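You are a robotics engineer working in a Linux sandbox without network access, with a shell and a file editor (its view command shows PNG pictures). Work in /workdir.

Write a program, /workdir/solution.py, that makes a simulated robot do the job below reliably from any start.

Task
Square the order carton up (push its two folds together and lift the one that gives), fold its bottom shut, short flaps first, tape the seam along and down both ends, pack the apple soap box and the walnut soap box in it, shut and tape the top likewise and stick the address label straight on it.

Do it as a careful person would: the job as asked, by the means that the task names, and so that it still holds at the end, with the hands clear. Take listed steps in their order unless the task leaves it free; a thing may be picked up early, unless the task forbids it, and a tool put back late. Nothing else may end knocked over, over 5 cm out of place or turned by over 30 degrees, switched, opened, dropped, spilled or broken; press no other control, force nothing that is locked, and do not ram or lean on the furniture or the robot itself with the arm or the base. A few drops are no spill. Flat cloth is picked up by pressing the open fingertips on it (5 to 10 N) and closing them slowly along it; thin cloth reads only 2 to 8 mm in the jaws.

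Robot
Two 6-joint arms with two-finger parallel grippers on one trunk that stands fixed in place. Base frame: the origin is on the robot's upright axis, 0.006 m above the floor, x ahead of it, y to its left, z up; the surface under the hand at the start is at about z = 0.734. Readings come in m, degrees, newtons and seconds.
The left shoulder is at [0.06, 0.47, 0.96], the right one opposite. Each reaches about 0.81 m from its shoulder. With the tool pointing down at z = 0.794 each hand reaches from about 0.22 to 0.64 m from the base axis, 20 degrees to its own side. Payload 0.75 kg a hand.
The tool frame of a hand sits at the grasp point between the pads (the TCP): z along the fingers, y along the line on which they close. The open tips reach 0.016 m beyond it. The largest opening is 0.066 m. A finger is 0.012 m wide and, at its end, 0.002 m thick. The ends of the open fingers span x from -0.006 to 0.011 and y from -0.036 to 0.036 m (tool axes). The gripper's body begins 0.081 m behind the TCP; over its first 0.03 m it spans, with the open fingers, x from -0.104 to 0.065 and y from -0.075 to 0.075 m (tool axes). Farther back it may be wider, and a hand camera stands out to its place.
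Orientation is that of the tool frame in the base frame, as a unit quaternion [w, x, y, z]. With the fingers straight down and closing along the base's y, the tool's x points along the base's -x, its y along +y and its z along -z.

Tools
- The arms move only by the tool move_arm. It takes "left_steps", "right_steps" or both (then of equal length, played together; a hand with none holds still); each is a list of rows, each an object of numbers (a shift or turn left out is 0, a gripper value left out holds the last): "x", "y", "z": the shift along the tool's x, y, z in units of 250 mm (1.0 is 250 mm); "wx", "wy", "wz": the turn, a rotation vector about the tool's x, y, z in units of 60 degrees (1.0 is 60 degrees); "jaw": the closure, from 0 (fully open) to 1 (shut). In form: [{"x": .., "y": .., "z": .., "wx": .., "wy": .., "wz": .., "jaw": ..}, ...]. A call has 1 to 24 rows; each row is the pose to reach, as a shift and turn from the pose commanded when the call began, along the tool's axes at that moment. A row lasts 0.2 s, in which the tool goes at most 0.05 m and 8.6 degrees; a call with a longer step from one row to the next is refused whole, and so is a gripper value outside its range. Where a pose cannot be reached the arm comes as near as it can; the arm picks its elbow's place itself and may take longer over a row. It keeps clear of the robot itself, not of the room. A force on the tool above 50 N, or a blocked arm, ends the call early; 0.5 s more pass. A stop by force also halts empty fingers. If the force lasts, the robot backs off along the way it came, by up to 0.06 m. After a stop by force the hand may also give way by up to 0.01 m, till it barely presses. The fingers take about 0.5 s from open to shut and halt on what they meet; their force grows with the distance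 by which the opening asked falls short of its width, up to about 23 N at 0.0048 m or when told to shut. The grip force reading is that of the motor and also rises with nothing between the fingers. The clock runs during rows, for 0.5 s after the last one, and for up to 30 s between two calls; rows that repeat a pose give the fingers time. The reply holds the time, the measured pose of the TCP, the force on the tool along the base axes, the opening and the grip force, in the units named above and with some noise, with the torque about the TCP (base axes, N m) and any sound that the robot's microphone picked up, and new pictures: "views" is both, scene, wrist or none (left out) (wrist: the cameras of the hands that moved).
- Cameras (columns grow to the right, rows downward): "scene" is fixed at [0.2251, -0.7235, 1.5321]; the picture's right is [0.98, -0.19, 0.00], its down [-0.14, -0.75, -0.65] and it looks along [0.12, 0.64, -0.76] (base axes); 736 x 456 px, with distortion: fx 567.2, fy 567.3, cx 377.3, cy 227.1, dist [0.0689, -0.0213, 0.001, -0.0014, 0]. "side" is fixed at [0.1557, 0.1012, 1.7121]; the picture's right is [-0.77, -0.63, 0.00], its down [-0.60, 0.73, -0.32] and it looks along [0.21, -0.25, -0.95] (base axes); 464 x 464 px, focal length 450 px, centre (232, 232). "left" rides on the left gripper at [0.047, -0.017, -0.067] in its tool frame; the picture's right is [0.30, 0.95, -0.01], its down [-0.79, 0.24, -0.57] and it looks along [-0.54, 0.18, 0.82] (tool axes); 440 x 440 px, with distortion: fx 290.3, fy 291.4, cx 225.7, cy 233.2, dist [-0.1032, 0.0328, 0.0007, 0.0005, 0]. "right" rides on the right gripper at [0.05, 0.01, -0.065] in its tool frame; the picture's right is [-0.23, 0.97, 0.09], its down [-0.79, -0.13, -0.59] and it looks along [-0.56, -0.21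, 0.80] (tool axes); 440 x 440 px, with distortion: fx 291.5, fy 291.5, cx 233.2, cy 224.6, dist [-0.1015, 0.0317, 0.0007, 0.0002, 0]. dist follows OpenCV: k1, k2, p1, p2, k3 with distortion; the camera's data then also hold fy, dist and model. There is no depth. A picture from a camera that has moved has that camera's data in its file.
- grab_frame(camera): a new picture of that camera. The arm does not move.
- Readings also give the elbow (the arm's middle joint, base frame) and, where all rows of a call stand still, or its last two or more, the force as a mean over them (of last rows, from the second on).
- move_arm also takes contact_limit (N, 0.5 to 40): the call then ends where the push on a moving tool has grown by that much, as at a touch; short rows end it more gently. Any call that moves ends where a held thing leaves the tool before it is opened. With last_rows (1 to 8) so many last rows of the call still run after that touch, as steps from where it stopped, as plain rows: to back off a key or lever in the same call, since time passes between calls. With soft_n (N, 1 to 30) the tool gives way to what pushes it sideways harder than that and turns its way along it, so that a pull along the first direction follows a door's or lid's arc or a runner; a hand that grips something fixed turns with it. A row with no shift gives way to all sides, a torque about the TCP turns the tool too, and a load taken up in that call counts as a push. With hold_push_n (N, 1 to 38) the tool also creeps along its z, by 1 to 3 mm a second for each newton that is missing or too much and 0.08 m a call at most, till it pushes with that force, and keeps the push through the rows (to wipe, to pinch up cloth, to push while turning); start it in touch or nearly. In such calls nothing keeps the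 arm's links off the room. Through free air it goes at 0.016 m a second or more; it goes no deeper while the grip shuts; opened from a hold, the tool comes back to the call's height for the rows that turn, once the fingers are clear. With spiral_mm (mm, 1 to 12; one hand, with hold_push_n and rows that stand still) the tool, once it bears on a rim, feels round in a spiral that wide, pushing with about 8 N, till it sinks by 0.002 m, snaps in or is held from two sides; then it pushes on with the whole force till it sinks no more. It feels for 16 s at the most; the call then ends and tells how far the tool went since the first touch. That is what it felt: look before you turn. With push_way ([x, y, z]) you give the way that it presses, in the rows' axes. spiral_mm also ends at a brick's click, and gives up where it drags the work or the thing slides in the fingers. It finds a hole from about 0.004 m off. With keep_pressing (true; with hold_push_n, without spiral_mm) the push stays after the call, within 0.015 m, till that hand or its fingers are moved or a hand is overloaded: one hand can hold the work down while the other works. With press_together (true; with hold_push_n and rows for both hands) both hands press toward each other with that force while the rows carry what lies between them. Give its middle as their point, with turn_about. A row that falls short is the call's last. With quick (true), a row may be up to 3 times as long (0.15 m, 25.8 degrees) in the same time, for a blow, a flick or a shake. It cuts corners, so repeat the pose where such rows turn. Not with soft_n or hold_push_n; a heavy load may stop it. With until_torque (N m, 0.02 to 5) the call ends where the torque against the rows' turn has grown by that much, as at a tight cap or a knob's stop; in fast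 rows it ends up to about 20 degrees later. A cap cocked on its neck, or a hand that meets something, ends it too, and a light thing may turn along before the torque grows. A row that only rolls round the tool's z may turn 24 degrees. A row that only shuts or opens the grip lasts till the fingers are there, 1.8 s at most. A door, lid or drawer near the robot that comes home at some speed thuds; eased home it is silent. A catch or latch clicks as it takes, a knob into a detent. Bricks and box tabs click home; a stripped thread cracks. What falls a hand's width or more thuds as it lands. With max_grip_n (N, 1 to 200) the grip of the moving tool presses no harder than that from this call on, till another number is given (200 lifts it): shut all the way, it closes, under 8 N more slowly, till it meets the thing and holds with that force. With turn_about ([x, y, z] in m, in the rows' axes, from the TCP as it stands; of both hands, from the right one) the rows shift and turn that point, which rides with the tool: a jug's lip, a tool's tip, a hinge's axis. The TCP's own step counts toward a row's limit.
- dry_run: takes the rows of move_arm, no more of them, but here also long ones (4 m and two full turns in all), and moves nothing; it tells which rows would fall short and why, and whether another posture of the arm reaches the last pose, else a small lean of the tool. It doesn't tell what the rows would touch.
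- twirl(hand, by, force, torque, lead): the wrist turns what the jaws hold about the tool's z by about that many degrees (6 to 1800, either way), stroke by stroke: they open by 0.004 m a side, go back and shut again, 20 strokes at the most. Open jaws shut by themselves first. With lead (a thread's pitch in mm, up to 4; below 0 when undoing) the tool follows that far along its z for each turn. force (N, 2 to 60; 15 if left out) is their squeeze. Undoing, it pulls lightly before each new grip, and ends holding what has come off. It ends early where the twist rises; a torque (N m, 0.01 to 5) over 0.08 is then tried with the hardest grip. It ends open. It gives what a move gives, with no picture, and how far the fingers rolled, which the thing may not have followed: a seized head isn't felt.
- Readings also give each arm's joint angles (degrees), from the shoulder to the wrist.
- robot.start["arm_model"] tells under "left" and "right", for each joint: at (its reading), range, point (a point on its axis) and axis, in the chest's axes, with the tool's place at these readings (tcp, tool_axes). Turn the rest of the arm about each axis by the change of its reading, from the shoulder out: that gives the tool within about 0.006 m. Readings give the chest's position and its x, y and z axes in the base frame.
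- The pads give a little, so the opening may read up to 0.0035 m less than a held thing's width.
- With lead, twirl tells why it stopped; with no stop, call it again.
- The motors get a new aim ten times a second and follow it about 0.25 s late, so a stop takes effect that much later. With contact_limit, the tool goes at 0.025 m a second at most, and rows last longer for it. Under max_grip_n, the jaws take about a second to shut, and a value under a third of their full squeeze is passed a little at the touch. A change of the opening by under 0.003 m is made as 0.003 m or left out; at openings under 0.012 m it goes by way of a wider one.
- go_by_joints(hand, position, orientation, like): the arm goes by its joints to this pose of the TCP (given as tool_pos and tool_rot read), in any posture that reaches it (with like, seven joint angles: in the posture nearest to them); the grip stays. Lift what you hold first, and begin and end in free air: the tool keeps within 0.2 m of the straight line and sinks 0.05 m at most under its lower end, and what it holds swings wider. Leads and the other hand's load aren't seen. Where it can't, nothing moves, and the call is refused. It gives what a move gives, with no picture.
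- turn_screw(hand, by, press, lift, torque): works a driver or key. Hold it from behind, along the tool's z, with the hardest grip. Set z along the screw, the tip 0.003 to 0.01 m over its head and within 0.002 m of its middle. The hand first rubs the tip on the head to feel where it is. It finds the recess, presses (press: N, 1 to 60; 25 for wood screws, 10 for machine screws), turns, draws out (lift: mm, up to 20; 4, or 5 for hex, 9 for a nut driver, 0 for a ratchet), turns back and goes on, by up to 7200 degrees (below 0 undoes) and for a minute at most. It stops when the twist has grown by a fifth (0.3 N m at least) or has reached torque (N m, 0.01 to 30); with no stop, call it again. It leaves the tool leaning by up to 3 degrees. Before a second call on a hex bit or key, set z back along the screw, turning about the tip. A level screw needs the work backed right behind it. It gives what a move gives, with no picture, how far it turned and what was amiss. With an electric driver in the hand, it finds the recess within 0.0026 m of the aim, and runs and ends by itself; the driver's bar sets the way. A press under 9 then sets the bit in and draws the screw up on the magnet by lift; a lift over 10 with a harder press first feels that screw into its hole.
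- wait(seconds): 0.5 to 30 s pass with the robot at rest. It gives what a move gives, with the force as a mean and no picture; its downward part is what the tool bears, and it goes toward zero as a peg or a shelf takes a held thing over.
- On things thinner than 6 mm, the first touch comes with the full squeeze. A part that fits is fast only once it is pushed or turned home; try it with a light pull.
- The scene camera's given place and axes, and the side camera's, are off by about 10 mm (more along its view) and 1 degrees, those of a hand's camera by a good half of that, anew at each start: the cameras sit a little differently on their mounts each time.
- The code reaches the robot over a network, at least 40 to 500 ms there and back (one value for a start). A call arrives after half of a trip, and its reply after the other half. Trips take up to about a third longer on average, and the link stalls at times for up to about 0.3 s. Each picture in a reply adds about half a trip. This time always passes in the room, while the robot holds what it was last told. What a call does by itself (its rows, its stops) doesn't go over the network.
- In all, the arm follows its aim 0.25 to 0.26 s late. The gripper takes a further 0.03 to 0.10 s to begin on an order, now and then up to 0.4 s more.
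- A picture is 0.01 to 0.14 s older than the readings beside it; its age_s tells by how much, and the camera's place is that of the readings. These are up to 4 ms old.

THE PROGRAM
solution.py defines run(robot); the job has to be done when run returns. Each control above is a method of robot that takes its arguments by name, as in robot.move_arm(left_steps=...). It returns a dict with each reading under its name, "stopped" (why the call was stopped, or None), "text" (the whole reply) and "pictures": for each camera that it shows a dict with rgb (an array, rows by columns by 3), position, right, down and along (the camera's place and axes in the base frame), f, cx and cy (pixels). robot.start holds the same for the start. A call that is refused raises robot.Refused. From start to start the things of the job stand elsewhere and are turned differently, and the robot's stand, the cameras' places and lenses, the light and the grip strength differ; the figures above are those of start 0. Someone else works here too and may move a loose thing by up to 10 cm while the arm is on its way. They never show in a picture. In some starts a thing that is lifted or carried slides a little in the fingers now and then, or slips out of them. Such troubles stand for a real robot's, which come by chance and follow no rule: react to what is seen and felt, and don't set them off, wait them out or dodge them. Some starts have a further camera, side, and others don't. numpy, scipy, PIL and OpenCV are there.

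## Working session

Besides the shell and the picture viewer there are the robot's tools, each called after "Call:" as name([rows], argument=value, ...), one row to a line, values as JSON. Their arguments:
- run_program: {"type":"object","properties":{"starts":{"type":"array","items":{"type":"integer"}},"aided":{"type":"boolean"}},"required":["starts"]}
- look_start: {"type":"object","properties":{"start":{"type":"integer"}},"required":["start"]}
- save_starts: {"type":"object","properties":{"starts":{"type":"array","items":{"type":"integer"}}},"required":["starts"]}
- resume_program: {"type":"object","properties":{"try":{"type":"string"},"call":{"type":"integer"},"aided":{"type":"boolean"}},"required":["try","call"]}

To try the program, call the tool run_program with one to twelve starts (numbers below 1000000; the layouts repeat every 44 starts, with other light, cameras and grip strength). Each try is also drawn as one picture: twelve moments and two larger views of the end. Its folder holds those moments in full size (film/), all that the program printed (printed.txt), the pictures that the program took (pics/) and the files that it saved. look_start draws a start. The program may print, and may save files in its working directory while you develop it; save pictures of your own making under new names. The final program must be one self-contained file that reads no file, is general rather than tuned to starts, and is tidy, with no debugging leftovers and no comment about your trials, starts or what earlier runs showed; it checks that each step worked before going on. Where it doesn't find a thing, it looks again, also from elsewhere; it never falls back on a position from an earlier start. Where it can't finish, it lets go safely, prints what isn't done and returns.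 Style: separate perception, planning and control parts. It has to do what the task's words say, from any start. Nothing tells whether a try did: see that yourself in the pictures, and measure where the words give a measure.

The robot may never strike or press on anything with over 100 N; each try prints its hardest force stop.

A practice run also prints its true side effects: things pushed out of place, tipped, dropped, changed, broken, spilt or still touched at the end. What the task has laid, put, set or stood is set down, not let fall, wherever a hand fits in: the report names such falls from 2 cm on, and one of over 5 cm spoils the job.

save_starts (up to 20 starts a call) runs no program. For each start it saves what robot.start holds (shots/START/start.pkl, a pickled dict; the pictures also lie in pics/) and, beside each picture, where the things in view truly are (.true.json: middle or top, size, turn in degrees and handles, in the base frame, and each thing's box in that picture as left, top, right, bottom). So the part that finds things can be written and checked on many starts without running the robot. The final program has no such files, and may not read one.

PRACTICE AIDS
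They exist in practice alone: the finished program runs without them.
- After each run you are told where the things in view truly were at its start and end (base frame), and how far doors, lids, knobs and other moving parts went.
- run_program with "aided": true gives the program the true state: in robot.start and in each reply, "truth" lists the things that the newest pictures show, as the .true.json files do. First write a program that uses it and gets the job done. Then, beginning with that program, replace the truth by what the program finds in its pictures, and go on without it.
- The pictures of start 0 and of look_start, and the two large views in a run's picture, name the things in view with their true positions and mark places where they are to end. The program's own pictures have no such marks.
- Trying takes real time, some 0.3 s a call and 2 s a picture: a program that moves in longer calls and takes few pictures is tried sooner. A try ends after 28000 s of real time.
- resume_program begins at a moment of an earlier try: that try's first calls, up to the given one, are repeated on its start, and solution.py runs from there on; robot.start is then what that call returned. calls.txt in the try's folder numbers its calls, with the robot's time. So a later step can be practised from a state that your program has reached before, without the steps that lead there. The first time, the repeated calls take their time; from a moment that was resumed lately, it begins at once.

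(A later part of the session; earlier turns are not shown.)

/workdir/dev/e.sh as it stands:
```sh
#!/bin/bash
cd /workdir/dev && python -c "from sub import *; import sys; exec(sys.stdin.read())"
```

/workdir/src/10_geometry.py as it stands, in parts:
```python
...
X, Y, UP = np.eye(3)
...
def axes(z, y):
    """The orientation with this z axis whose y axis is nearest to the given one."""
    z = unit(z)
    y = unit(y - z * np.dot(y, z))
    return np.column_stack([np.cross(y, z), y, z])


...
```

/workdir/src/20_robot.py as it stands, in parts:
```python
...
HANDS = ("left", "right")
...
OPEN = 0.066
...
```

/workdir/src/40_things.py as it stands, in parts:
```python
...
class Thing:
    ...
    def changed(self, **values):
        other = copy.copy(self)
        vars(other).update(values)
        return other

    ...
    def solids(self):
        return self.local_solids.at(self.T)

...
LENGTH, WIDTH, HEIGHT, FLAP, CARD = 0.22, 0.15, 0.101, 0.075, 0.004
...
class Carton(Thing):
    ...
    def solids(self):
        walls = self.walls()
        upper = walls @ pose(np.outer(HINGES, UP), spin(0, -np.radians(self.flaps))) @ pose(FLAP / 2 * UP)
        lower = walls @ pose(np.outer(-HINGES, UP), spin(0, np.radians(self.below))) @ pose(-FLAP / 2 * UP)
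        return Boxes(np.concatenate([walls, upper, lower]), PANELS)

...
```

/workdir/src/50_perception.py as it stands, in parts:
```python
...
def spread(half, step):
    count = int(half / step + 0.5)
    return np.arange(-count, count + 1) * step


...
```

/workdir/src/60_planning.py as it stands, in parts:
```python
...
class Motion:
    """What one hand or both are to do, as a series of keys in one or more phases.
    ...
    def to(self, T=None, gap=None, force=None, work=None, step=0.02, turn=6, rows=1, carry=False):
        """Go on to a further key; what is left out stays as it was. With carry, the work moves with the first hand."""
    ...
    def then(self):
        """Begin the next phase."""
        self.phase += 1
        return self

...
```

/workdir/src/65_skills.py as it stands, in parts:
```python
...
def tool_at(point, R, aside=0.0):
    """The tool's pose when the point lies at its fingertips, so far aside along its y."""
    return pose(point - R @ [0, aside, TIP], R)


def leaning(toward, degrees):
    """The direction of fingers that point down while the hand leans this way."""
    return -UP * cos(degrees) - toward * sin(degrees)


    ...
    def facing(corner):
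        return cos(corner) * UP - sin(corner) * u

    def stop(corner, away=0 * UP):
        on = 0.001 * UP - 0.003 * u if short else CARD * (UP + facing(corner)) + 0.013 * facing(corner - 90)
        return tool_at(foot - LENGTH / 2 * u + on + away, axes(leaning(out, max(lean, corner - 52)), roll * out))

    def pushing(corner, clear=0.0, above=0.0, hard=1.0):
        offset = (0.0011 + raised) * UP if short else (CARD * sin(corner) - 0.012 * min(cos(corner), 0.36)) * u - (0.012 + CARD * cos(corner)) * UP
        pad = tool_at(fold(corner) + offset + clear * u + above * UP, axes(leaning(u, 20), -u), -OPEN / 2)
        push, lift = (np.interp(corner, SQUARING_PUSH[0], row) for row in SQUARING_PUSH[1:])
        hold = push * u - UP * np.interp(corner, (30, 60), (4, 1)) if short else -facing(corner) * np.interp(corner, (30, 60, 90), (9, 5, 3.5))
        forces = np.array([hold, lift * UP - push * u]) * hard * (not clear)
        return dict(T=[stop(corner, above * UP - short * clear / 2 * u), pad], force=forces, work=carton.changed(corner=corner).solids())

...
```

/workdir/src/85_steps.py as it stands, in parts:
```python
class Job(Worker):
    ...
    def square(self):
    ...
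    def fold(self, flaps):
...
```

Call:
run_program(starts=[24,21,27,9,6,2], aided=true)

```text
start 24: the program ran to its end; ended at 401 s after 239 calls; force stops 0; side effects: none; picture: runs/070_start24/film.png
truly, at the start (base frame, m): order carton middle [0.346, -0.158, 0.74], turned -89.0 degrees; apple soap box middle [0.371, 0.052, 0.754], turned -1.0 degrees; order carton inside top [0.302, -0.159, 0.817], turned -89.0 degrees; walnut soap box middle [0.403, 0.244, 0.754], turned -90.0 degrees; address label middle [0.579, 0.07, 0.814], turned -106.0 degrees; order carton left wall middle [0.346, -0.123, 0.747], turned to 2.0 degrees (shut 90.0, open 0.0); order carton left top flap middle [0.43, -0.121, 0.747], turned to 0.0 degrees (shut 90.0, open 0.0); order carton front top flap middle [0.435, -0.156, 0.74], turned to 0.0 degrees (shut 90.0, open 0.0); order carton back wall middle [0.349, -0.308, 0.75], turned to 178.0 degrees (shut 90.0, open 0.0); order carton back top flap middle [0.438, -0.306, 0.75], turned to 0.0 degrees (shut 90.0, open 0.0); order carton left bottom flap middle [0.261, -0.124, 0.747], turned to 0.0 degrees (shut 90.0, open 0.0); order carton front bottom flap middle [0.257, -0.159, 0.74], turned to 0.0 degrees (shut 90.0, open 0.0); order carton right wall middle [0.349, -0.343, 0.743], turned to 2.0 degrees (shut 90.0, open 0.0); order carton back bottom flap middle [0.26, -0.309, 0.75], turned to 0.0 degrees (shut 90.0, open 0.0); order carton right top flap middle [0.434, -0.341, 0.743], turned to -0.0 degrees (shut 90.0, open 0.0); order carton right bottom flap middle [0.264, -0.344, 0.743], turned to -0.0 degrees (shut 90.0, open 0.0)
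truly, at the end (base frame, m): order carton middle [0.344, -0.155, 0.74], turned -87.0 degrees; apple soap box middle [0.285, 0.313, 0.754], turned 0.0 degrees; order carton inside top [0.3, -0.157, 0.817], turned -87.0 degrees; walnut soap box middle [0.401, 0.316, 0.754], turned -90.0 degrees; address label middle [0.579, 0.07, 0.814], turned -106.0 degrees; order carton left wall middle [0.343, -0.12, 0.748], turned to 2.9 degrees (shut 90.0, open 0.0); order carton left top flap middle [0.427, -0.115, 0.748], turned to 0.0 degrees (shut 90.0, open 0.0); order carton back wall middle [0.352, -0.304, 0.752], turned to 177.1 degrees (shut 90.0, open 0.0); order carton left bottom flap middle [0.258, -0.124, 0.748], turned to 0.0 degrees (shut 90.0, open 0.0); order carton front top flap middle [0.433, -0.15, 0.74], turned to 0.0 degrees (shut 90.0, open 0.0); order carton front bottom flap middle [0.256, -0.159, 0.741], turned to 0.1 degrees (shut 90.0, open 0.0); order carton back top flap middle [0.441, -0.3, 0.752], turned to 0.0 degrees (shut 90.0, open 0.0); order carton back bottom flap middle [0.263, -0.309, 0.752], turned to 0.0 degrees (shut 90.0, open 0.0)
truly, parts that move: order carton left wall turns from 90 (shut) to 0 (open) degrees: 2 at the start, 2 to 61 on the way, 2.9 at the end; order carton left top flap turns from 90 (shut) to 0 (open) degrees: 0 at the start, 0 to 0 on the way, 0 at the end; order carton front top flap turns from 90 (shut) to 0 (open) degrees: 0 at the start, 0 to 0 on the way, 0 at the end; order carton back wall turns from 90 (shut) to 0 (open) degrees: 178 at the start, 119 to 178 on the way, 177.1 at the end; order carton back top flap turns from 90 (shut) to 0 (open) degrees: 0 at the start, 0 to 0 on the way, 0 at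 the end; order carton left bottom flap turns from 90 (shut) to 0 (open) degrees: 0 at the start, 0 to 0 on the way, 0 at the end; order carton front bottom flap turns from 90 (shut) to 0 (open) degrees: 0 at the start, 0 to 0.1 on the way, 0.1 at the end; order carton right wall turns from 90 (shut) to 0 (open) degrees: 2 at the start, 2 to 61 on the way, 2.9 at the end
step 2 Trouble('the carton is not to be seen')
step 2 Trouble('the carton is not to be seen')
FAILED in step 2 Trouble('the carton is not to be seen')
clock 401 calls 239 cpu 108

start 21: the program ran to its end; ended at 1660 s after 802 calls; force stops 0; side effects: none; picture: runs/070_start21/film.png
truly, at the start (base frame, m): order carton middle [0.362, -0.169, 0.732], turned -95.0 degrees; apple soap box middle [0.376, 0.055, 0.745], turned 170.0 degrees; order carton inside top [0.317, -0.165, 0.809], turned -95.0 degrees; walnut soap box middle [0.313, 0.167, 0.745], turned -44.0 degrees; address label middle [0.587, 0.05, 0.806], turned -86.0 degrees; order carton back wall middle [0.349, -0.318, 0.741], turned to 178.0 degrees (shut 90.0, open 0.0); order carton back top flap middle [0.438, -0.326, 0.741], turned to 0.0 degrees (shut 90.0, open 0.0); order carton front top flap middle [0.45, -0.176, 0.732], turned to 0.0 degrees (shut 90.0, open 0.0); order carton left wall middle [0.364, -0.134, 0.739], turned to 2.0 degrees (shut 90.0, open 0.0); order carton left top flap middle [0.449, -0.141, 0.739], turned to 0.0 degrees (shut 90.0, open 0.0); order carton back bottom flap middle [0.261, -0.311, 0.741], turned to 0.0 degrees (shut 90.0, open 0.0); order carton front bottom flap middle [0.273, -0.162, 0.732], turned to 0.0 degrees (shut 90.0, open 0.0); order carton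 left bottom flap middle [0.28, -0.127, 0.739], turned to 0.0 degrees (shut 90.0, open 0.0); carton leaflet middle [0.722, -0.31, 0.863], turned -92.0 degrees; label feeder middle [0.613, 0.051, 0.768], turned -86.0 degrees; red tape gun middle [0.392, -0.602, 0.759], turned -18.0 degrees
truly, at the end (base frame, m): order carton middle [0.471, -0.05, 0.783], turned -41.0 degrees; address label middle [0.411, -0.108, 0.835], turned -122.0 degrees; red tape gun middle [0.393, -0.664, 0.759], turned -18.0 degrees
truly, parts that move: order carton back wall turns from 90 (shut) to 0 (open) degrees: 178 at the start, 45 to 178 on the way, 90.9 at the end; order carton back top flap turns from 90 (shut) to 0 (open) degrees: 0 at the start, -0.6 to 90.6 on the way, 90.4 at the end; order carton front top flap turns from 90 (shut) to 0 (open) degrees: 0 at the start, 0 to 90.6 on the way, 90.5 at the end; order carton left wall turns from 90 (shut) to 0 (open) degrees: 2 at the start, 2 to 135 on the way, 89.1 at the end; order carton left top flap turns from 90 (shut) to 0 (open) degrees: 0 at the start, 0 to 155.2 on the way, 93.1 at the end; order carton back bottom flap turns from 90 (shut) to 0 (open) degrees: 0 at the start, 0 to 90.7 on the way, 90.2 at the end; order carton front bottom flap turns from 90 (shut) to 0 (open) degrees: 0 at the start, 0 to 90.7 on the way, 90.2 at the end; order carton left bottom flap turns from 90 (shut) to 0 (open) degrees: 0 at the start, 0 to 155.4 on the way, 89.9 at the end
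step 11 Trouble("the tape doesn't run off in one piece")
step 16 Trouble("the label doesn't lie straight on the carton")
step 16 Trouble("the label doesn't lie straight on the carton")
FAILED in step 16 Trouble("the label doesn't lie straight on the carton")
clock 1660 calls 802 cpu 112

start 27: the program ran to its end; ended at 735 s after 463 calls; force stops 0; side effects: order box back bottom is still touched; order box front bottom is still touched; order gun is still touched; picture: runs/070_start27/film.png
truly, at the start (base frame, m): order carton middle [0.406, -0.143, 0.74], turned -91.0 degrees; apple soap box middle [0.396, 0.011, 0.753], turned 171.0 degrees; order carton inside top [0.362, -0.142, 0.817], turned -91.0 degrees; walnut soap box middle [0.364, 0.227, 0.753], turned 32.0 degrees; address label middle [0.504, 0.135, 0.814], turned -88.0 degrees; order carton left wall middle [0.407, -0.108, 0.747], turned to 2.0 degrees (shut 90.0, open 0.0); order carton left bottom flap middle [0.322, -0.107, 0.747], turned to 0.0 degrees (shut 90.0, open 0.0); order carton front bottom flap middle [0.318, -0.142, 0.74], turned to 0.0 degrees (shut 90.0, open 0.0); label feeder middle [0.53, 0.136, 0.776], turned -88.0 degrees; order carton back wall middle [0.405, -0.293, 0.749], turned to 178.0 degrees (shut 90.0, open 0.0); order carton left top flap middle [0.492, -0.108, 0.747], turned to 0.0 degrees (shut 90.0, open 0.0); order carton front top flap middle [0.495, -0.144, 0.74], turned to 0.0 degrees (shut 90.0, open 0.0); order carton back bottom flap middle [0.316, -0.292, 0.749], turned to 0.0 degrees (shut 90.0, open 0.0); order carton back top flap middle [0.494, -0.293, 0.749], turned to 0.0 degrees (shut 90.0, open 0.0); red tape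 gun middle [0.432, -0.507, 0.767], turned 32.0 degrees; carton leaflet middle [0.758, -0.218, 0.871], turned -88.0 degrees
truly, at the end (base frame, m): order carton middle [0.326, -0.13, 0.865], turned -42.0 degrees; apple soap box middle [0.561, 0.387, 0.753], turned 76.0 degrees; order carton inside top [0.377, -0.073, 0.909], turned -42.0 degrees; walnut soap box middle [0.361, 0.307, 0.753], turned 32.0 degrees; address label middle [0.504, 0.135, 0.814], turned -88.0 degrees; order carton left bottom flap middle [0.324, -0.027, 0.91], turned to 91.8 degrees (shut 90.0, open 0.0); red tape gun middle [0.453, -0.162, 1.055], turned -72.0 degrees; order carton left wall middle [0.297, 0.0, 0.865], turned to 87.4 degrees (shut 90.0, open 0.0); order carton front bottom flap middle [0.352, -0.102, 0.915], turned to 90.4 degrees (shut 90.0, open 0.0); order carton back bottom flap middle [0.408, -0.049, 0.915], turned to 90.4 degrees (shut 90.0, open 0.0); order carton back wall middle [0.434, -0.021, 0.865], turned to 92.6 degrees (shut 90.0, open 0.0); order carton right bottom flap middle [0.436, -0.124, 0.91], turned to 92.4 degrees (shut 90.0, open 0.0); order carton left top flap middle [0.297, 0.0, 0.78], turned to -0.0 degrees (shut 90.0, open 0.0); order carton front top flap middle [0.329, -0.127, 0.776], turned to 5.8 degrees (shut 90.0, open 0.0); order carton back top flap middle [0.436, -0.019, 0.776], turned to -3.7 degrees (shut 90.0, open 0.0); order carton right wall middle [0.463, -0.15, 0.865], turned to 87.4 degrees (shut 90.0, open 0.0)
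truly, parts that move: order carton left wall turns from 90 (shut) to 0 (open) degrees: 2 at the start, 2 to 135 on the way, 87.4 at the end; order carton left bottom flap turns from 90 (shut) to 0 (open) degrees: 0 at the start, 0 to 155.2 on the way, 91.8 at the end; order carton front bottom flap turns from 90 (shut) to 0 (open) degrees: 0 at the start, 0 to 90.4 on the way, 90.4 at the end; order carton back wall turns from 90 (shut) to 0 (open) degrees: 178 at the start, 45 to 178 on the way, 92.6 at the end; order carton left top flap turns from 90 (shut) to 0 (open) degrees: 0 at the start, 0 to 0 on the way, -0 at the end; order carton front top flap turns from 90 (shut) to 0 (open) degrees: 0 at the start, 0 to 7.9 on the way, 5.8 at the end; order carton back bottom flap turns from 90 (shut) to 0 (open) degrees: 0 at the start, 0 to 90.4 on the way, 90.4 at the end; order carton back top flap turns from 90 (shut) to 0 (open) degrees: 0 at the start, -3.9 to 0.5 on the way, -3.7 at the end
step 1 Trouble('no way to move the apple')
step 5 Trouble('stopped in row 1 (right hand): the arm was blocked; the commanded pose is now the measured 
step 5 Trouble('stopped in row 1 (right hand): the arm was blocked; the commanded pose is now the measured 
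FAILED in step 5 Trouble('stopped in row 1 (right hand): the arm was blocked; the commanded pose is now the measured one')
clock 735 calls 463 cpu 81

start 9: the program ran to its end; ended at 427 s after 207 calls; force stops 0; side effects: none; picture: runs/070_start9/film.png
truly, at the start (base frame, m): order carton middle [0.3, -0.119, 0.746], turned -89.0 degrees; apple soap box middle [0.318, 0.194, 0.759], turned -1.0 degrees; order carton inside top [0.255, -0.119, 0.822], turned -89.0 degrees; walnut soap box middle [0.387, 0.096, 0.759], turned -13.0 degrees; address label middle [0.518, 0.086, 0.819], turned -118.0 degrees; order carton left wall middle [0.299, -0.083, 0.752], turned to 2.0 degrees (shut 90.0, open 0.0); order carton back wall middle [0.302, -0.268, 0.755], turned to 178.0 degrees (shut 90.0, open 0.0); order carton left top flap middle [0.384, -0.082, 0.752], turned to 0.0 degrees (shut 90.0, open 0.0); order carton front top flap middle [0.388, -0.117, 0.746], turned to 0.0 degrees (shut 90.0, open 0.0); label feeder middle [0.541, 0.073, 0.781], turned -118.0 degrees; order carton back top flap middle [0.391, -0.267, 0.755], turned to 0.0 degrees (shut 90.0, open 0.0); order carton left bottom flap middle [0.214, -0.085, 0.752], turned to 0.0 degrees (shut 90.0, open 0.0); order carton front bottom flap middle [0.211, -0.12, 0.746], turned to 0.0 degrees (shut 90.0, open 0.0); order carton back bottom flap middle [0.213, -0.27, 0.755], turned to 0.0 degrees (shut 90.0, open 0.0); order carton right wall middle [0.303, -0.304, 0.748], turned to 2.0 degrees (shut 90.0, open 0.0); order carton right top flap middle [0.388, -0.302, 0.748], turned to -0.0 degrees (shut 90.0, open 0.0)
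truly, at the end (base frame, m): apple soap box middle [0.319, 0.309, 0.759], turned -1.0 degrees; order carton inside top [0.305, -0.087, 0.822], turned -87.0 degrees; walnut soap box middle [0.441, 0.313, 0.759], turned -14.0 degrees; address label middle [0.518, 0.086, 0.819], turned -118.0 degrees; red tape gun middle [0.46, -0.56, 0.773], turned 21.0 degrees; order carton right bottom flap middle [0.274, -0.264, 0.785], turned to -0.0 degrees (shut 90.0, open 0.0); order carton back bottom flap middle [0.267, -0.217, 0.828], turned to 0.0 degrees (shut 90.0, open 0.0); order carton right wall middle [0.359, -0.26, 0.785], turned to 31.6 degrees (shut 90.0, open 0.0); order carton back wall middle [0.356, -0.212, 0.828], turned to 148.4 degrees (shut 90.0, open 0.0); order carton right top flap middle [0.443, -0.255, 0.785], turned to -0.0 degrees (shut 90.0, open 0.0); order carton back top flap middle [0.445, -0.208, 0.828], turned to 0.0 degrees (shut 90.0, open 0.0)
truly, parts that move: order carton left wall turns from 90 (shut) to 0 (open) degrees: 2 at the start, 2 to 83.5 on the way, 31.6 at the end; order carton back wall turns from 90 (shut) to 0 (open) degrees: 178 at the start, 96.5 to 178 on the way, 148.4 at the end; order carton left top flap turns from 90 (shut) to 0 (open) degrees: 0 at the start, 0 to 0 on the way, 0 at the end; order carton front top flap turns from 90 (shut) to 0 (open) degrees: 0 at the start, 0 to 0 on the way, -0 at the end; order carton back top flap turns from 90 (shut) to 0 (open) degrees: 0 at the start, 0 to 0 on the way, 0 at the end; order carton left bottom flap turns from 90 (shut) to 0 (open) degrees: 0 at the start, 0 to 0 on the way, 0 at the end; order carton front bottom flap turns from 90 (shut) to 0 (open)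 degrees: 0 at the start, 0 to 0.1 on the way, 0.1 at the end; order carton back bottom flap turns from 90 (shut) to 0 (open) degrees: 0 at the start, 0 to 0 on the way, 0 at the end
step 2 Trouble('no way to square the carton up')
step 2 Trouble('no way to square the carton up')
FAILED in step 2 Trouble('no way to square the carton up')
clock 418 calls 207 cpu 46

start 6: the program ran to its end; ended at 579 s after 337 calls; force stops 0; side effects: none; picture: runs/070_start6/film.png
truly, at the start (base frame, m): order carton middle [0.386, -0.133, 0.744], turned -97.0 degrees; apple soap box middle [0.368, 0.043, 0.757], turned -89.0 degrees; order carton inside top [0.342, -0.127, 0.82], turned -97.0 degrees; walnut soap box middle [0.308, 0.154, 0.757], turned 71.0 degrees; address label middle [0.511, 0.099, 0.817], turned -94.0 degrees; order carton left bottom flap middle [0.306, -0.087, 0.75], turned to 0.0 degrees (shut 90.0, open 0.0); order carton front bottom flap middle [0.298, -0.122, 0.744], turned to 0.0 degrees (shut 90.0, open 0.0); order carton left wall middle [0.391, -0.098, 0.75], turned to 2.0 degrees (shut 90.0, open 0.0); order carton back bottom flap middle [0.278, -0.27, 0.753], turned to 0.0 degrees (shut 90.0, open 0.0); order carton back wall middle [0.366, -0.282, 0.753], turned to 178.0 degrees (shut 90.0, open 0.0); order carton left top flap middle [0.475, -0.109, 0.75], turned to 0.0 degrees (shut 90.0, open 0.0); order carton front top flap middle [0.474, -0.145, 0.744], turned to 0.0 degrees (shut 90.0, open 0.0); order carton right bottom flap middle [0.278, -0.306, 0.746], turned to -0.0 degrees (shut 90.0, open 0.0); order carton right wall middle [0.362, -0.317, 0.746], turned to 2.0 degrees (shut 90.0, open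 0.0); order carton back top flap middle [0.455, -0.293, 0.753], turned to 0.0 degrees (shut 90.0, open 0.0); label feeder middle [0.537, 0.097, 0.779], turned -94.0 degrees
truly, at the end (base frame, m): order carton middle [0.342, -0.188, 0.868], turned -28.0 degrees; apple soap box middle [0.445, 0.308, 0.757], turned -134.0 degrees; order carton inside top [0.378, -0.12, 0.913], turned -28.0 degrees; walnut soap box middle [0.326, 0.309, 0.757], turned 72.0 degrees; address label middle [0.511, 0.099, 0.817], turned -94.0 degrees; red tape gun middle [0.416, -0.637, 0.771], turned 60.0 degrees; order carton front bottom flap middle [0.355, -0.162, 0.944], turned to 50.0 degrees (shut 90.0, open 0.0); order carton front top flap middle [0.342, -0.187, 0.78], turned to 0.8 degrees (shut 90.0, open 0.0)
truly, parts that move: order carton left bottom flap turns from 90 (shut) to 0 (open) degrees: 0 at the start, 0 to 155.5 on the way, 92.2 at the end; order carton front bottom flap turns from 90 (shut) to 0 (open) degrees: 0 at the start, 0 to 87.7 on the way, 50 at the end; order carton left wall turns from 90 (shut) to 0 (open) degrees: 2 at the start, 2 to 135 on the way, 88.5 at the end; order carton back bottom flap turns from 90 (shut) to 0 (open) degrees: 0 at the start, -1.1 to 0 on the way, -1.1 at the end; order carton back wall turns from 90 (shut) to 0 (open) degrees: 178 at the start, 45 to 178 on the way, 91.5 at the end; order carton left top flap turns from 90 (shut) to 0 (open) degrees: 0 at the start, 0 to 0 on the way, 0 at the end; order carton front top flap turns from 90 (shut) to 0 (open) degrees: 0 at the start, 0 to 3.3 on the way, 0.8 at the end; order carton right bottom flap turns from 90 (shut) to 0 (open) degrees: -0 at the start, -0 to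 156.4 on the way, 93 at the end
step 5 Trouble('no place to work on the carton')
step 5 Trouble('no place to work on the carton')
FAILED in step 5 Trouble('no place to work on the carton')
clock 579 calls 337 cpu 131

start 2: the program ran to its end; ended at 805 s after 488 calls; force stops 0; side effects: order box back bottom is still touched; order box front bottom is still touched; order gun is still touched; picture: runs/070_start2/film.png
truly, at the start (base frame, m): order carton middle [0.387, -0.109, 0.741], turned -83.0 degrees; apple soap box middle [0.309, 0.267, 0.754], turned -171.0 degrees; order carton inside top [0.343, -0.114, 0.817], turned -83.0 degrees; walnut soap box middle [0.249, 0.131, 0.754], turned 173.0 degrees; address label middle [0.539, 0.149, 0.814], turned -124.0 degrees; order carton left bottom flap middle [0.298, -0.085, 0.747], turned to 0.0 degrees (shut 90.0, open 0.0); order carton front bottom flap middle [0.299, -0.12, 0.741], turned to 0.0 degrees (shut 90.0, open 0.0); order carton left wall middle [0.383, -0.074, 0.747], turned to 2.0 degrees (shut 90.0, open 0.0); order carton back bottom flap middle [0.318, -0.269, 0.75], turned to 0.0 degrees (shut 90.0, open 0.0); label feeder middle [0.56, 0.135, 0.776], turned -124.0 degrees; order carton back wall middle [0.406, -0.257, 0.75], turned to 178.0 degrees (shut 90.0, open 0.0); order carton left top flap middle [0.467, -0.063, 0.747], turned to 0.0 degrees (shut 90.0, open 0.0); order carton right bottom flap middle [0.326, -0.303, 0.743], turned to -0.0 degrees (shut 90.0, open 0.0); order carton front top flap middle [0.475, -0.097, 0.741], turned to 0.0 degrees (shut 90.0, open 0.0); order carton right wall middle [0.411, -0.292, 0.743], turned to 2.0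 degrees (shut 90.0, open 0.0); order carton back top flap middle [0.494, -0.246, 0.75], turned to 0.0 degrees (shut 90.0, open 0.0)
truly, at the end (base frame, m): order carton middle [0.358, -0.159, 0.865], turned -40.0 degrees; apple soap box middle [0.316, 0.309, 0.754], turned -171.0 degrees; order carton inside top [0.406, -0.1, 0.91], turned -40.0 degrees; walnut soap box middle [0.476, 0.353, 0.754], turned 173.0 degrees; address label middle [0.539, 0.149, 0.814], turned -124.0 degrees; order carton left bottom flap middle [0.351, -0.056, 0.91], turned to 92.7 degrees (shut 90.0, open 0.0); order carton left wall middle [0.323, -0.031, 0.865], turned to 87.4 degrees (shut 90.0, open 0.0); red tape gun middle [0.41, -0.13, 1.064], turned -143.0 degrees; order carton front bottom flap middle [0.382, -0.13, 0.916], turned to 90.4 degrees (shut 90.0, open 0.0); order carton back bottom flap middle [0.436, -0.074, 0.916], turned to 90.4 degrees (shut 90.0, open 0.0); order carton back wall middle [0.46, -0.045, 0.865], turned to 92.6 degrees (shut 90.0, open 0.0); order carton left top flap middle [0.323, -0.031, 0.78], turned to 0.0 degrees (shut 90.0, open 0.0); order carton right bottom flap middle [0.467, -0.148, 0.91], turned to 92.9 degrees (shut 90.0, open 0.0); order carton front top flap middle [0.359, -0.157, 0.777], turned to 4.3 degrees (shut 90.0, open 0.0); order carton back top flap middle [0.461, -0.044, 0.777], turned to -2.0 degrees (shut 90.0, open 0.0); order carton right wall middle [0.495, -0.173, 0.865], turned to 87.4 degrees (shut 90.0, open 0.0)
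truly, parts that move: order carton left bottom flap turns from 90 (shut) to 0 (open) degrees: 0 at the start, 0 to 155.8 on the way, 92.7 at the end; order carton front bottom flap turns from 90 (shut) to 0 (open) degrees: 0 at the start, 0 to 90.5 on the way, 90.4 at the end; order carton left wall turns from 90 (shut) to 0 (open) degrees: 2 at the start, 2 to 135 on the way, 87.4 at the end; order carton back bottom flap turns from 90 (shut) to 0 (open) degrees: 0 at the start, 0 to 90.5 on the way, 90.4 at the end; order carton back wall turns from 90 (shut) to 0 (open) degrees: 178 at the start, 45 to 178 on the way, 92.6 at the end; order carton left top flap turns from 90 (shut) to 0 (open) degrees: 0 at the start, 0 to 0 on the way, 0 at the end; order carton right bottom flap turns from 90 (shut) to 0 (open) degrees: -0 at the start, -0 to 156.1 on the way, 92.9 at the end; order carton front top flap turns from 90 (shut) to 0 (open) degrees: 0 at the start, 0 to 9.6 on the way, 4.3 at the end
step 2 Trouble('no way to square the carton up')
step 5 Trouble('stopped in row 1 (right hand): the arm was blocked; the commanded pose is now the measured 
step 5 Trouble('the carton is not to be seen')
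FAILED in step 5 Trouble("the tape doesn't run off in one piece")
clock 805 calls 488 cpu 112
```

```bash
cd /workdir; cat dev/g.sh; sed -n '/===== 2/,/TROUBLE/p' runs/070_start24/dbg.txt | tr -d "'" | sed 's/  */ /g; s/flap[0-3]: [-0-9.]*,\? \?//g' | cut -c1-210
```

```text
#!/bin/bash
# g.sh RUN|- [regex] [width] : compact dbg.txt
r=$1; [ "$r" = - ] && d=$(ls -d /workdir/runs/* | tail -1) || d=$(ls -d /workdir/runs/${r}* | tail -1)
grep -E "${2:-.}" $d/dbg.txt | grep -v '>>  *$' | sed -E "s/'table': [0-9.]+,? ?//; s/'(cost|below|taped)': [-0-9.]+,? ?//g; s/'(x|y|yaw|flap[0-3])': //g; s/np.(float|int)64//g; s/['{},]//g; s/ +/ /g" | cut -c1-${3:-170}
109 193s ===== 2 square the carton up
109 193s square the carton up {along: 0, lean: 24, swing: 0, roll: 1, until: 60, raised: 0.0} 1.283
115 200s see carton {x: 0.343, y: -0.16, yaw: -89.4, table: 0.739} agr [(0.66, 188), (0.88, 233), (0.68, 32), (0.69, 42)] res 1.00 err [-3. -2. 1.] -0.4
115 200s moved! gun
115 200s see gun {x: 0.414, y: -0.597, yaw: -2.6, table: 0.739} agr [(0.78, 102), (0.0, 0), (0.0, 0), (0.0, 0)] res 1.00 err [-8. 7. 0.] -0.6
115 200s square the carton up {along: 0, lean: 24, swing: 0, roll: 1, until: 60, raised: 0.0} 0.666
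121 205s see carton {x: 0.341, y: -0.16, yaw: -89.1, table: 0.739} agr [(0.53, 191), (0.87, 234), (0.79, 28), (0.86, 41)] res 1.00 err [-5. -2. 1.] -0.1
126 212s l [ 0.338 -0.035 0.755] err [-1. 1. 1.] 0deg F [-5.0, 7.7, 11.9] gap 0.0
126 212s r [ 0.345 -0.406 0.774] err [-0. -0. -1.] 0deg F [1.6, -0.1, 3.0] gap 0.066
128 220s l [ 0.342 -0.043 0.754] err [ 3. -2. 0.] 1deg F [-2.9, 6.8, 6.4] gap 0.0
128 220s r [ 0.345 -0.36 0.867] err [ 1. -0. 2.] 0deg F [0.1, -4.8, -3.6] gap 0.066
132 220s >> lw=41 (order ca, [0.349, -0.159, 0.741], -89.0, 0)
132 220s wider -0.001
134 225s l [ 0.341 -0.043 0.753] err [ 2. -2. -1.] 0deg F [1.4, 1.2, 2.7] gap 0.0
134 225s r [ 0.345 -0.32 0.9 ] err [ 2. -1. 1.] 1deg F [-0.4, -3.5, -0.7] gap 0.066
138 225s >> lw=61 (order ca, [0.349, -0.159, 0.741], -89.0, 0)
143 230s see carton {x: 0.346, y: -0.161, yaw: -89.1, table: 0.739, corner: 25.0, } agr [(0.62, 196), (0.82, 272), (0.1, 17), (0.56, 58)] res 1.00 err [-3. -4. 1.] -0.1
143 230s >> lw=23 (order ca, [0.349, -0.157, 0.74], -89.0, 0)
143 230s CK sq0
143 230s square the carton up {along: 0, lean: 45, swing: 0, roll: 1, until: 88} 1.251
149 235s see carton {x: 0.345, y: -0.159, yaw: -89.8, table: 0.739, corner: 23.8, } agr [(0.48, 168), (0.81, 264), (0.48, 42), (0.55, 56)] res 1.00 err [-4. -2. 1.] -0.8
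155 243s l [ 0.343 -0.05 0.761] err [-2. -1. -1.] 0deg F [-2.1, 2.2, 6.0] gap 0.0
155 243s r [ 0.346 -0.39 0.813] err [ 0. 0. -0.] 0deg F [1.5, 0.8, 1.3] gap 0.066
156 248s l [ 0.337 -0.048 0.76 ] err [-8. -2. -6.] 1deg F [2.3, -4.2, -2.9] gap 0.0
156 248s r [ 0.345 -0.349 0.851] err [-1. 7. 1.] 1deg F [0.5, -0.6, -4.8] gap 0.066
160 248s >> lw=3 (order ca, [0.344, -0.155, 0.74], -87.0, 0)
160 248s wider -0.007
164 267s l [0.342 0.014 0.898] err [-2. -0. -2.] 1deg F [3.5, -6.0, -3.9] gap 0.0
164 267s r [ 0.346 -0.144 0.853] err [ 1. -10. -11.] 2deg F [-4.0, -4.3, 0.4] gap 0.066
168 267s >> lw=3 (order ca, [0.344, -0.155, 0.74], -87.0, 0)
173 272s see carton {x: 0.323, y: -0.166, yaw: -88.2, table: 0.739, corner: 70.5, } agr [(0.25, 193), (0.19, 166), (0.18, 46), (0.0, 41)] res 0.80 err [-21. -11. 1.] -1.2
173 272s see carton {x: 0.327, y: -0.162, yaw: -86.3, table: 0.739, corner: 40.2, } agr [(0.23, 186), (0.38, 201), (0.19, 93), (0.08, 43)] res 0.82 err [-17. -7. 1.] 0.7
179 285s see carton {x: 0.334, y: -0.159, yaw: -88.3, table: 0.739, corner: 36.0, } agr [(0.15, 153), (0.15, 195), (0.53, 173)] res 0.88 err [-10. -4. 1.] -1.3
183 290s see carton {x: 0.332, y: -0.159, yaw: -88.3, table: 0.739, corner: 36.2, } agr [(0.21, 134), (0.17, 193), (0.46, 215)] res 0.90 err [-12. -4. 1.] -1.3
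187 301s see carton {x: 0.331, y: -0.159, yaw: -88.5, table: 0.739, corner: 36.3, } agr [(0.26, 146), (0.17, 189), (0.4, 219)] res 0.91 err [-13. -4. 1.] -1.5
191 312s TROUBLE Trouble(the carton is not to be seen) [square, track]
```

```bash
cd /workdir && for s in 9 2; do echo "## $s"; sed -n '/===== 2/,/TROUBLE/p' runs/070_start$s/dbg.txt | tr -d "'" | sed 's/  */ /g; s/flap[0-3]: [-0-9.]*,\? \?//g' | cut -c1-210 | tail -n 16; done
```

```text
## 9
153 330s see carton {x: 0.356, y: -0.166, yaw: -86.4, table: 0.742, corner: 23.9, } agr [(0.83, 96), (0.85, 219), (0.49, 19), (0.56, 61)] res 1.00 err [ 0. 1. -2.] -0.4
158 342s l [ 0.35 -0.056 0.765] err [0. 1. 0.] 0deg F [-3.2, 5.1, 6.3] gap 0.0
158 342s r [ 0.371 -0.396 0.816] err [-0. -0. -0.] 0deg F [1.6, -0.2, 2.6] gap 0.066
159 347s l [ 0.353 -0.049 0.767] err [ 4. 4. -1.] 1deg F [2.7, 5.1, 2.9] gap 0.0
159 347s r [ 0.372 -0.373 0.856] err [ 3. -10. 3.] 1deg F [-0.6, -11.5, 2.3] gap 0.066
163 347s >> lw=33 (order ca, [0.359, -0.163, 0.746], -86.0, 0)
163 347s wider 0.015
167 371s l [0.344 0.008 0.902] err [-2. 1. -2.] 1deg F [3.5, -4.9, -4.1] gap 0.0
167 371s r [ 0.356 -0.153 0.857] err [ 1. -13. -10.] 2deg F [-2.8, -3.9, 1.7] gap 0.066
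171 371s >> lw=32 (order ca, [0.349, -0.085, 0.746], -87.0, 0)
176 378s see carton {x: 0.347, y: -0.161, yaw: -86.5, table: 0.742, corner: 76.4, } agr [(0.18, 193), (0.41, 234), (0.44, 24), (0.2, 49)] res 0.94
176 378s see carton {x: 0.35, y: -0.09, yaw: -86.9, table: 0.742, corner: 36.9, } agr [(0.32, 155), (0.79, 228), (0.02, 27), (0.51, 46)] res 1.00
176 378s >> lw=32
176 378s CK sq1
176 378s WHY square the carton up [(l rail-work p2, 12), (jump, 8), (work-feeder p2, 5), (l finger-work p2, 5), (l d405-stand p2, 3)]
176 378s TROUBLE Trouble(no way to square the carton up) [square, reach, choose, choose]
## 2
185 308s square the carton up {along: 0.03, lean: 30, swing: 0, roll: 1, until: 60, raised: np.float64(-0.004)} 1.794
191 313s see carton {x: 0.382, y: -0.182, yaw: -73.9, table: 0.738} agr [(0.91, 91), (0.88, 203), (0.76, 18), (0.66, 39)] res 1.00 err [ 2. 1. -1.] 0.1
194 319s l [ 0.377 -0.053 0.753] err [ 1. -1. 1.] 0deg F [-6.3, 9.9, 10.3] gap 0.0
194 319s r [ 0.479 -0.409 0.77 ] err [0. 0. 0.] 0deg F [0.2, 0.4, 2.0] gap 0.066
196 327s l [ 0.382 -0.058 0.753] err [ 5. -0. 1.] 1deg F [-3.3, 9.6, 3.6] gap 0.0
196 327s r [ 0.467 -0.364 0.866] err [1. 1. 6.] 1deg F [0.2, -3.9, -3.8] gap 0.066
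200 327s >> lw=42 (order ca, [0.381, -0.184, 0.741], -74.0, 0)
200 327s wider -0.0
202 333s l [ 0.382 -0.058 0.752] err [ 5. -0. 0.] 1deg F [-3.4, 7.1, 2.9] gap 0.0
202 333s r [ 0.456 -0.324 0.899] err [1. 2. 5.] 1deg F [1.1, -3.2, -1.9] gap 0.066
206 333s >> lw=62 (order ca, [0.381, -0.184, 0.741], -74.0, 0)
211 338s see carton {x: 0.381, y: -0.182, yaw: -73.5, table: 0.738, corner: 23.1, } agr [(0.8, 94), (0.78, 214), (0.73, 16), (0.64, 53)] res 1.00 err [ 1. 1. -1.] 0.5
211 338s >> lw=24 (order ca, [0.38, -0.183, 0.741], -74.0, 0)
211 338s CK sq2
211 338s WHY square the carton up [(l rail-work p2, 14), (l finger-work p2, 8), (l d405-stand p2, 6), (work-stand p2, 5), (l cam-work p2, 2)]
211 338s TROUBLE Trouble(no way to square the carton up) [square, reach, choose, choose]
```

```bash
cd /workdir && cat > dev/t.sh <<'EOF'
#!/bin/bash
# t.sh RUN fromcall tocall [regex] [width]: compact dbg lines in a call range
d=$(ls -d /workdir/runs/${1} | tail -1)
awk -v a=$2 -v b=$3 '$1+0>=a && $1+0<=b' $d/dbg.txt | grep -E "${4:-.}" | grep -v '>>  *$' | sed -E "s/'table': [0-9.]+,? ?//; s/'(cost|below|taped)': [-0-9.]+,? ?//g; s/'(x|y|yaw|corner|flap[0-3])': //g; s/np.(float|int)64//g; s/['{},]//g; s/\(order ca //; s/ +/ /g; s/\[ /[/g; s/([ [(-])0\./\1./g; s/\. / /g; s/\.\]/]/g; s/^([0-9]+) [0-9]+s/\1/" | cut -c1-${5:-170}
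EOF
chmod +x dev/t.sh; for s in 2 6 21 27 9; do echo "## $s"; dev/t.sh 070_start$s 0 260 'wider|lw=|square the carton up \{|TROUBLE|moved' 110 | head -n 20 | tr '\n' '|'; echo; done
```

```text
## 2
136 square the carton up along: 0 lean: 24 swing: 0 roll: 1 until: 60 raised: .0 .968|154 wider -.018|160 square the carton up along: 0 lean: 30 swing: 0 roll: 1 until: 60 raised: (-.002) .451|179 wider -.02|185 square the carton up along: .03 lean: 30 swing: 0 roll: 1 until: 60 raised: (-.004) 1.794|200 >> lw=42 [.381 -.184 .741] -74.0 0)|200 wider -.0|206 >> lw=62 [.381 -.184 .741] -74.0 0)|211 >> lw=24 [.38 -.183 .741] -74.0 0)|211 TROUBLE Trouble(no way to square the carton up) [square reach choose choose]|213 >> lw=24 [.38 -.183 .741] -74.0 0)|228 square the carton up along: 0 lean: 45 swing: 0 roll: 1 until: 88 2.24|246 >> lw=37 [.379 -.181 .741] -74.0 0)|246 wider .013|254 >> lw=135 [.388 -.198 .741] -75.0 0)|259 >> lw=88 [.386 -.207 .741] -74.0 0)|
## 6
130 square the carton up along: 0 lean: 24 swing: 0 roll: 1 until: 60 raised: .0 .976|149 >> lw=41 [.366 -.183 .744] -84.0 0)|149 wider -.001|155 >> lw=61 [.366 -.183 .744] -84.0 0)|160 >> lw=22 [.366 -.182 .744] -85.0 0)|160 square the carton up along: 0 lean: 45 swing: 0 roll: -1 until: 88 1.616|180 >> lw=35 [.366 -.18 .744] -85.0 0)|180 wider .011|188 >> lw=135 [.374 -.197 .744] -85.0 0)|193 >> lw=88 [.368 -.203 .744] -85.0 0)|231 >> lbf=155 lw=90 rbf=156 [.292 -.082 .868] -68.0 90)|236 >> lbf=92 lw=90 rbf=93 [.293 -.083 .868] -68.0 90)|256 TROUBLE Trouble(no place to work on the carton) [shut fold bring move_carton find]|258 >> lbf=92 lw=87 rbf=93 [.357 -.138 .868] -39.0 90)|
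## 21
111 square the carton up along: 0 lean: 24 swing: 0 roll: 1 until: 60 raised: .0 1.395|130 >> lw=41 [.368 -.171 .732] -94.0 0)|130 wider -.001|136 >> lw=62 [.367 -.172 .733] -94.0 0)|141 >> lw=24 [.369 -.169 .732] -95.0 0)|141 square the carton up along: 0 lean: 45 swing: 0 roll: 1 until: 88 1.113|160 >> lw=41 [.368 -.169 .732] -94.0 0)|160 wider -.002|168 >> lw=135 [.376 -.178 .732] -94.0 0)|173 >> lw=90 [.365 -.192 .732] -94.0 0)|214 >> lbf=155 lw=91 rbf=156 [.311 -.083 .857] -68.0 90)|219 >> lbf=93 lw=91 rbf=94 [.312 -.083 .857] -68.0 90)|258 >> Kbf=90 fbf=90 lbf=94 lw=89 rbf=94 [.388 -.135 .857] -36.0 90)|
## 27
75 TROUBLE Trouble(no way to move the apple) [make_room tidy shift reach choose choose]|135 square the carton up along: 0 lean: 30 swing: 0 roll: 1 until: 60 raised: .0 1.005|154 >> lw=41 [.41 -.142 .74] -91.0 0)|154 wider -.001|160 >> lw=62 [.409 -.143 .741] -91.0 0)|165 >> lw=24 [.409 -.142 .74] -91.0 0)|165 square the carton up along: 0 lean: 45 swing: 0 roll: 1 until: 88 1.726|184 >> lw=34 [.412 -.14 .74] -90.0 0)|184 wider .012|192 >> lw=135 [.411 -.153 .74] -90.0 0)|197 >> lw=88 [.407 -.162 .74] -89.0 0)|236 >> lbf=155 lw=90 rbf=156 [.292 -.085 .865] -67.0 90)|241 >> lbf=92 lw=90 rbf=93 [.292 -.086 .865] -67.0 90)|
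## 9
116 square the carton up along: 0 lean: 24 swing: 0 roll: 1 until: 60 raised: .0 1.063|135 >> lw=40 [.356 -.168 .746] -87.0 0)|135 wider .001|141 >> lw=61 [.356 -.169 .746] -87.0 0)|146 >> lw=24 [.356 -.167 .746] -86.0 0)|146 square the carton up along: 0 lean: 45 swing: 0 roll: -1 until: 88 1.873|163 >> lw=33 [.359 -.163 .746] -86.0 0)|163 wider .015|171 >> lw=32 [.349 -.085 .746] -87.0 0)|176 >> lw=32|176 TROUBLE Trouble(no way to square the carton up) [square reach choose choose]|178 >> lw=32|194 TROUBLE Trouble(no way to square the carton up) [square reach choose choose]|
```

```bash
cd /workdir && dev/e.sh <<'EOF'
cut(65,'    A first, short stroke','    Phases: down beside','''    A first, short stroke pushes on the cut edge of the upper wall, where the flat carton gives. The second takes that
    fold from below; then the right hand's inner fingertip takes over on top, the left hand gives way before the fold
    pinches it, and the walls are pressed far over, so that they spring back to about square.
''')
cut(65,'    def facing(corner):','    def pushing(corner','''    def stop(away=0 * UP):
        return tool_at(foot - (LENGTH / 2 + 0.003) * u + 0.001 * UP + away, axes(leaning(out, lean), roll * out))

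''')
cut(65,'        hold = push * u','    motion = Motion(HANDS, gap=(0, OPEN)','''        forces = np.array([push * u - UP * np.interp(corner, (30, 60), (4, 1)), lift * UP - push * u]) * hard * (not clear)
        return dict(T=[stop(above * UP - clear / 2 * u), pad], force=forces, work=carton.changed(corner=corner).solids())

    def pressing(corner, left, tilt=2, force=8):
        tip = tool_at(fold(corner) + 0.005 * UP - 0.059 * u, axes(leaning(u, tilt), -u), OPEN / 2)
        forces = [0 * UP, -force * (UP + u * np.interp(corner, (70, 90, 135), (0.7, 0.35, -0.4)))]
        return dict(T=[stop(left), tip], force=forces, work=carton.changed(corner=corner).solids())

''')
cut(65,'    for corner in np.linspace(max(50','    motion.then()\n    for corner, force','''    for corner in np.linspace(max(50, carton.corner), until, 3):
        motion.to(**pushing(corner), step=0.008)
    if short:
        return motion.then().to(**pushing(40, hard=0), step=0.008).to(**pushing(22, hard=0), step=0.008).to(**pushing(22, 0.012, 0.06))
    away = 0.143 * UP - 0.066 * u
    motion.to(**pressing(until, 0 * UP, 14), rows=4).to(**pressing(until, 0 * UP, 8), rows=3)
    motion.to(**pressing(until, 0.002 * UP - 0.02 * u, 8), rows=4).to(**pressing(until, away, 8), step=0.03)
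    for corner in (80, 90, 100, 110, 120, 130, 137):
        motion.to(**pressing(corner, away, max(87 - corner, 2)), step=0.009)
''')
sub(65,'until=[88]','until=[70]')
sub(50,'''    corners = np.clip(thing.corner + spread(0 if thing.taped or thing.below else 36 if wide else 12, 12 if wide else 6), 2, 135)
''','''    corners = [thing.corner] if thing.taped or thing.below else np.arange(2, 125, 11.0) if wide else np.maximum(thing.corner + spread(12, 6), 2)
''')
sub(50,'if not isinstance(thing, Carton) or thing.corner < 5:','if not isinstance(thing, Carton) or thing.corner < 5 and wide < 2:')
EOF
dev/t.sh 070_start6 236 258 . 200;  dev/t.sh 070_start27 241 463 'roller|TROUBLE|held|!|true mid|take the|hold the|fold the fl|move the c' 170
```

```text
236 see carton .362 -.049 112.0 90.5 -1.9 90.7 -.1 91.1 agr [(.71 176) (.72 181) (.46 122) (.37 135)] res .72 err [-2 4 -1] -.0
236 flaps [-1.93 92.5 -.078 92.5 ]
236 >> lbf=92 lw=90 rbf=93 [.293 -.083 .868] -68.0 90)
236 CK 5
236 ===== 5 shut and tape the bottom
236 station [.395 -.095] 138.0 2.0 -
236 station [.42 -.095] 138.0 2.213 -
236 station [.395 -.095] 146.0 2.317 -
236 station [.42 -.12] 138.0 2.515 -
236 station [.395 -.095] 130.0 inf -
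236 station [.42 -.12] 146.0 2.448 -
236 station [.42 -.095] 146.0 2.606 -
236 station [.395 -.12 ] 138.0 2.73 -
236 move the carton styles: left: ((150) 12 33) right: ((-30) -12 -33) 2.284
243 see carton .362 -.049 112.0 90.2 -.7 92.9 -.2 93.7 agr [(.78 68) (.67 293) (.31 69) (.67 84)] res .83 err [-3 5 -1] -.0
248 spread -.001
249 spread -.001
250 spread .001
251 spread .001
256 see carton .406 -.076 141.3 86.6 -1.3 91.3 -.6 96.2 agr [(.75 121) (.69 343) (.44 83) (.3 79)] res .96 err [-2 5 -1] .3
256 station [.42 -.095] 138.0 inf -
256 station [.42 -.095] 130.0 inf -
256 station [.42 -.095] 146.0 inf -
256 station [.395 -.07 ] 138.0 inf -
256 station [.445 -.095] 138.0 inf -
256 station [.445 -.095] 146.0 inf -
256 station [.395 -.07 ] 146.0 inf -
256 station [.445 -.12 ] 138.0 inf -
256 station [.395 -.07 ] 130.0 inf -
256 station [.395 -.095] 138.0 inf -
256 station [.445 -.12 ] 130.0 inf -
256 station [.42 -.07] 146.0 inf -
256 station [.42 -.07] 138.0 inf -
256 station [.445 -.12 ] 146.0 inf -
256 station [.445 -.095] 154.0 inf -
256 station [.395 -.095] 130.0 inf -
256 station [.42 -.12] 138.0 inf -
256 station [.395 -.095] 146.0 inf -
256 station [.395 -.07 ] 154.0 inf -
256 station [.42 -.095] 154.0 inf -
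256 station [.42 -.12] 130.0 inf -
256 station [.445 -.095] 130.0 inf -
256 station [.42 -.07] 154.0 inf -
256 station [.42 -.12] 146.0 inf -
256 station [.47 -.12] 138.0 inf -
256 station [.445 -.12 ] 122.0 inf -
256 station [.42 -.095] 122.0 inf -
256 station [.47 -.12] 146.0 inf -
256 station [.42 -.07] 130.0 inf -
256 station [.395 -.07 ] 122.0 inf -
256 station [.395 -.095] 122.0 inf -
256 station [.445 -.12 ] 154.0 inf -
256 station [.42 -.12] 122.0 inf -
256 station [.395 -.095] 154.0 inf -
256 station [.37 -.045] 138.0 inf -
256 station [.37 -.045] 130.0 inf -
256 station [.395 -.12 ] 138.0 inf -
256 station [.37 -.07] 138.0 inf -
256 station [.47 -.12] 130.0 inf -
256 station [.395 -.045] 138.0 inf -
256 station [.47 -.12] 154.0 inf -
256 station [.37 -.07] 130.0 inf -
256 station [.445 -.145] 130.0 inf -
256 station [.47 -.095] 146.0 inf -
256 station [.395 -.12 ] 130.0 inf -
256 station [.37 -.07] 146.0 inf -
256 station [.37 -.045] 146.0 inf -
256 station [.445 -.145] 138.0 inf -
256 station [.47 -.095] 138.0 inf -
256 station [.47 -.145] 130.0 inf -
256 station [.395 -.045] 146.0 inf -
256 station [.37 -.045] 122.0 inf -
256 station [.445 -.07 ] 146.0 inf -
256 station [.47 -.145] 122.0 inf -
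256 station [.42 -.12] 154.0 inf -
256 station [.395 -.12 ] 146.0 inf -
256 station [.445 -.145] 122.0 inf -
256 station [.37 -.07] 122.0 inf -
256 station [.395 -.045] 130.0 inf -
256 station [.47 -.095] 154.0 inf -
256 TROUBLE Trouble(no place to work on the carton) [shut fold bring move_carton find]
258 >> lbf=92 lw=87 rbf=93 [.357 -.138 .868] -39.0 90)
241 move the carton styles: left: ((165) 12 33) right: ((-30) -12 -33) 2.461
260 fold the flaps styles: left: (-1 15 30 .027) right: (1 15 15 .018) 2.523
285 take the gun lean: 42 turn: 0 .375
308 held -.035 .029 42.724 [array([.59 62 ]) array([ ]) array([.8 12 ])] .555
308 true middle [4 2 7]
308 hold the flaps down along: .065 aside: 0 lean: 25 swing: 0 roll: 1 .399
324 ! rip rip
324 roller 1 [-116 9 -2] behind -.002 pull 1.2
325 roller 2 [-84 -4 16] behind .064 pull 1.2
326 roller 2 [-78 -4 16] behind .058 pull 3.2
327 roller 2 [-71 -3 14] behind .051 pull 5.2
328 ! stopped in row 1 (right hand): the arm was blocked; the commanded pose is now the measured one 
328 TROUBLE Trouble(stopped in row 1 (right hand): the arm was blocked; the commanded pose is now the measured one) [shut tape roll play follow send]
335 ! snap
354 take the gun lean: 42 turn: 0 .391
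373 held -.035 .03 42.641 [array([.68 77 ]) array([ ]) array([.82 12 ])] .8887
373 true middle [4 1 7]
373 hold the flaps down along: .065 aside: 0 lean: 25 swing: 0 roll: 1 .417
391 ! rip rip
391 roller 1 [-116 9 -2] behind -.002 pull 1.2
392 roller 2 [-85 -5 15] behind .065 pull 1.2
393 roller 2 [-78 -4 15] behind .058 pull 3.2
394 roller 2 [-72 -2 14] behind .052 pull 5.2
395 ! stopped in row 1 (right hand): the arm was blocked; the commanded pose is now the measured one 
395 TROUBLE Trouble(stopped in row 1 (right hand): the arm was blocked; the commanded pose is now the measured one) [shut tape roll play follow send]
402 ! snap
421 take the gun lean: 42 turn: 0 .398
443 held -.036 .029 42.535 [array([.69 53 ]) array([ ]) array([.68 12 ])] .615
443 true middle [5 2 6]
443 hold the flaps down along: .065 aside: 0 lean: 25 swing: 0 roll: 1 .42
459 ! rip rip
459 roller 1 [-117 10 -2] behind -.003 pull 1.2
460 ! rip
460 roller 2 [-85 -4 15] behind .065 pull 1.2
461 roller 2 [-78 -5 15] behind .058 pull 3.2
462 roller 2 [-70 -4 14] behind .05 pull 5.2
463 ! stopped in row 1 (right hand): the arm was blocked; the commanded pose is now the measured one 
```

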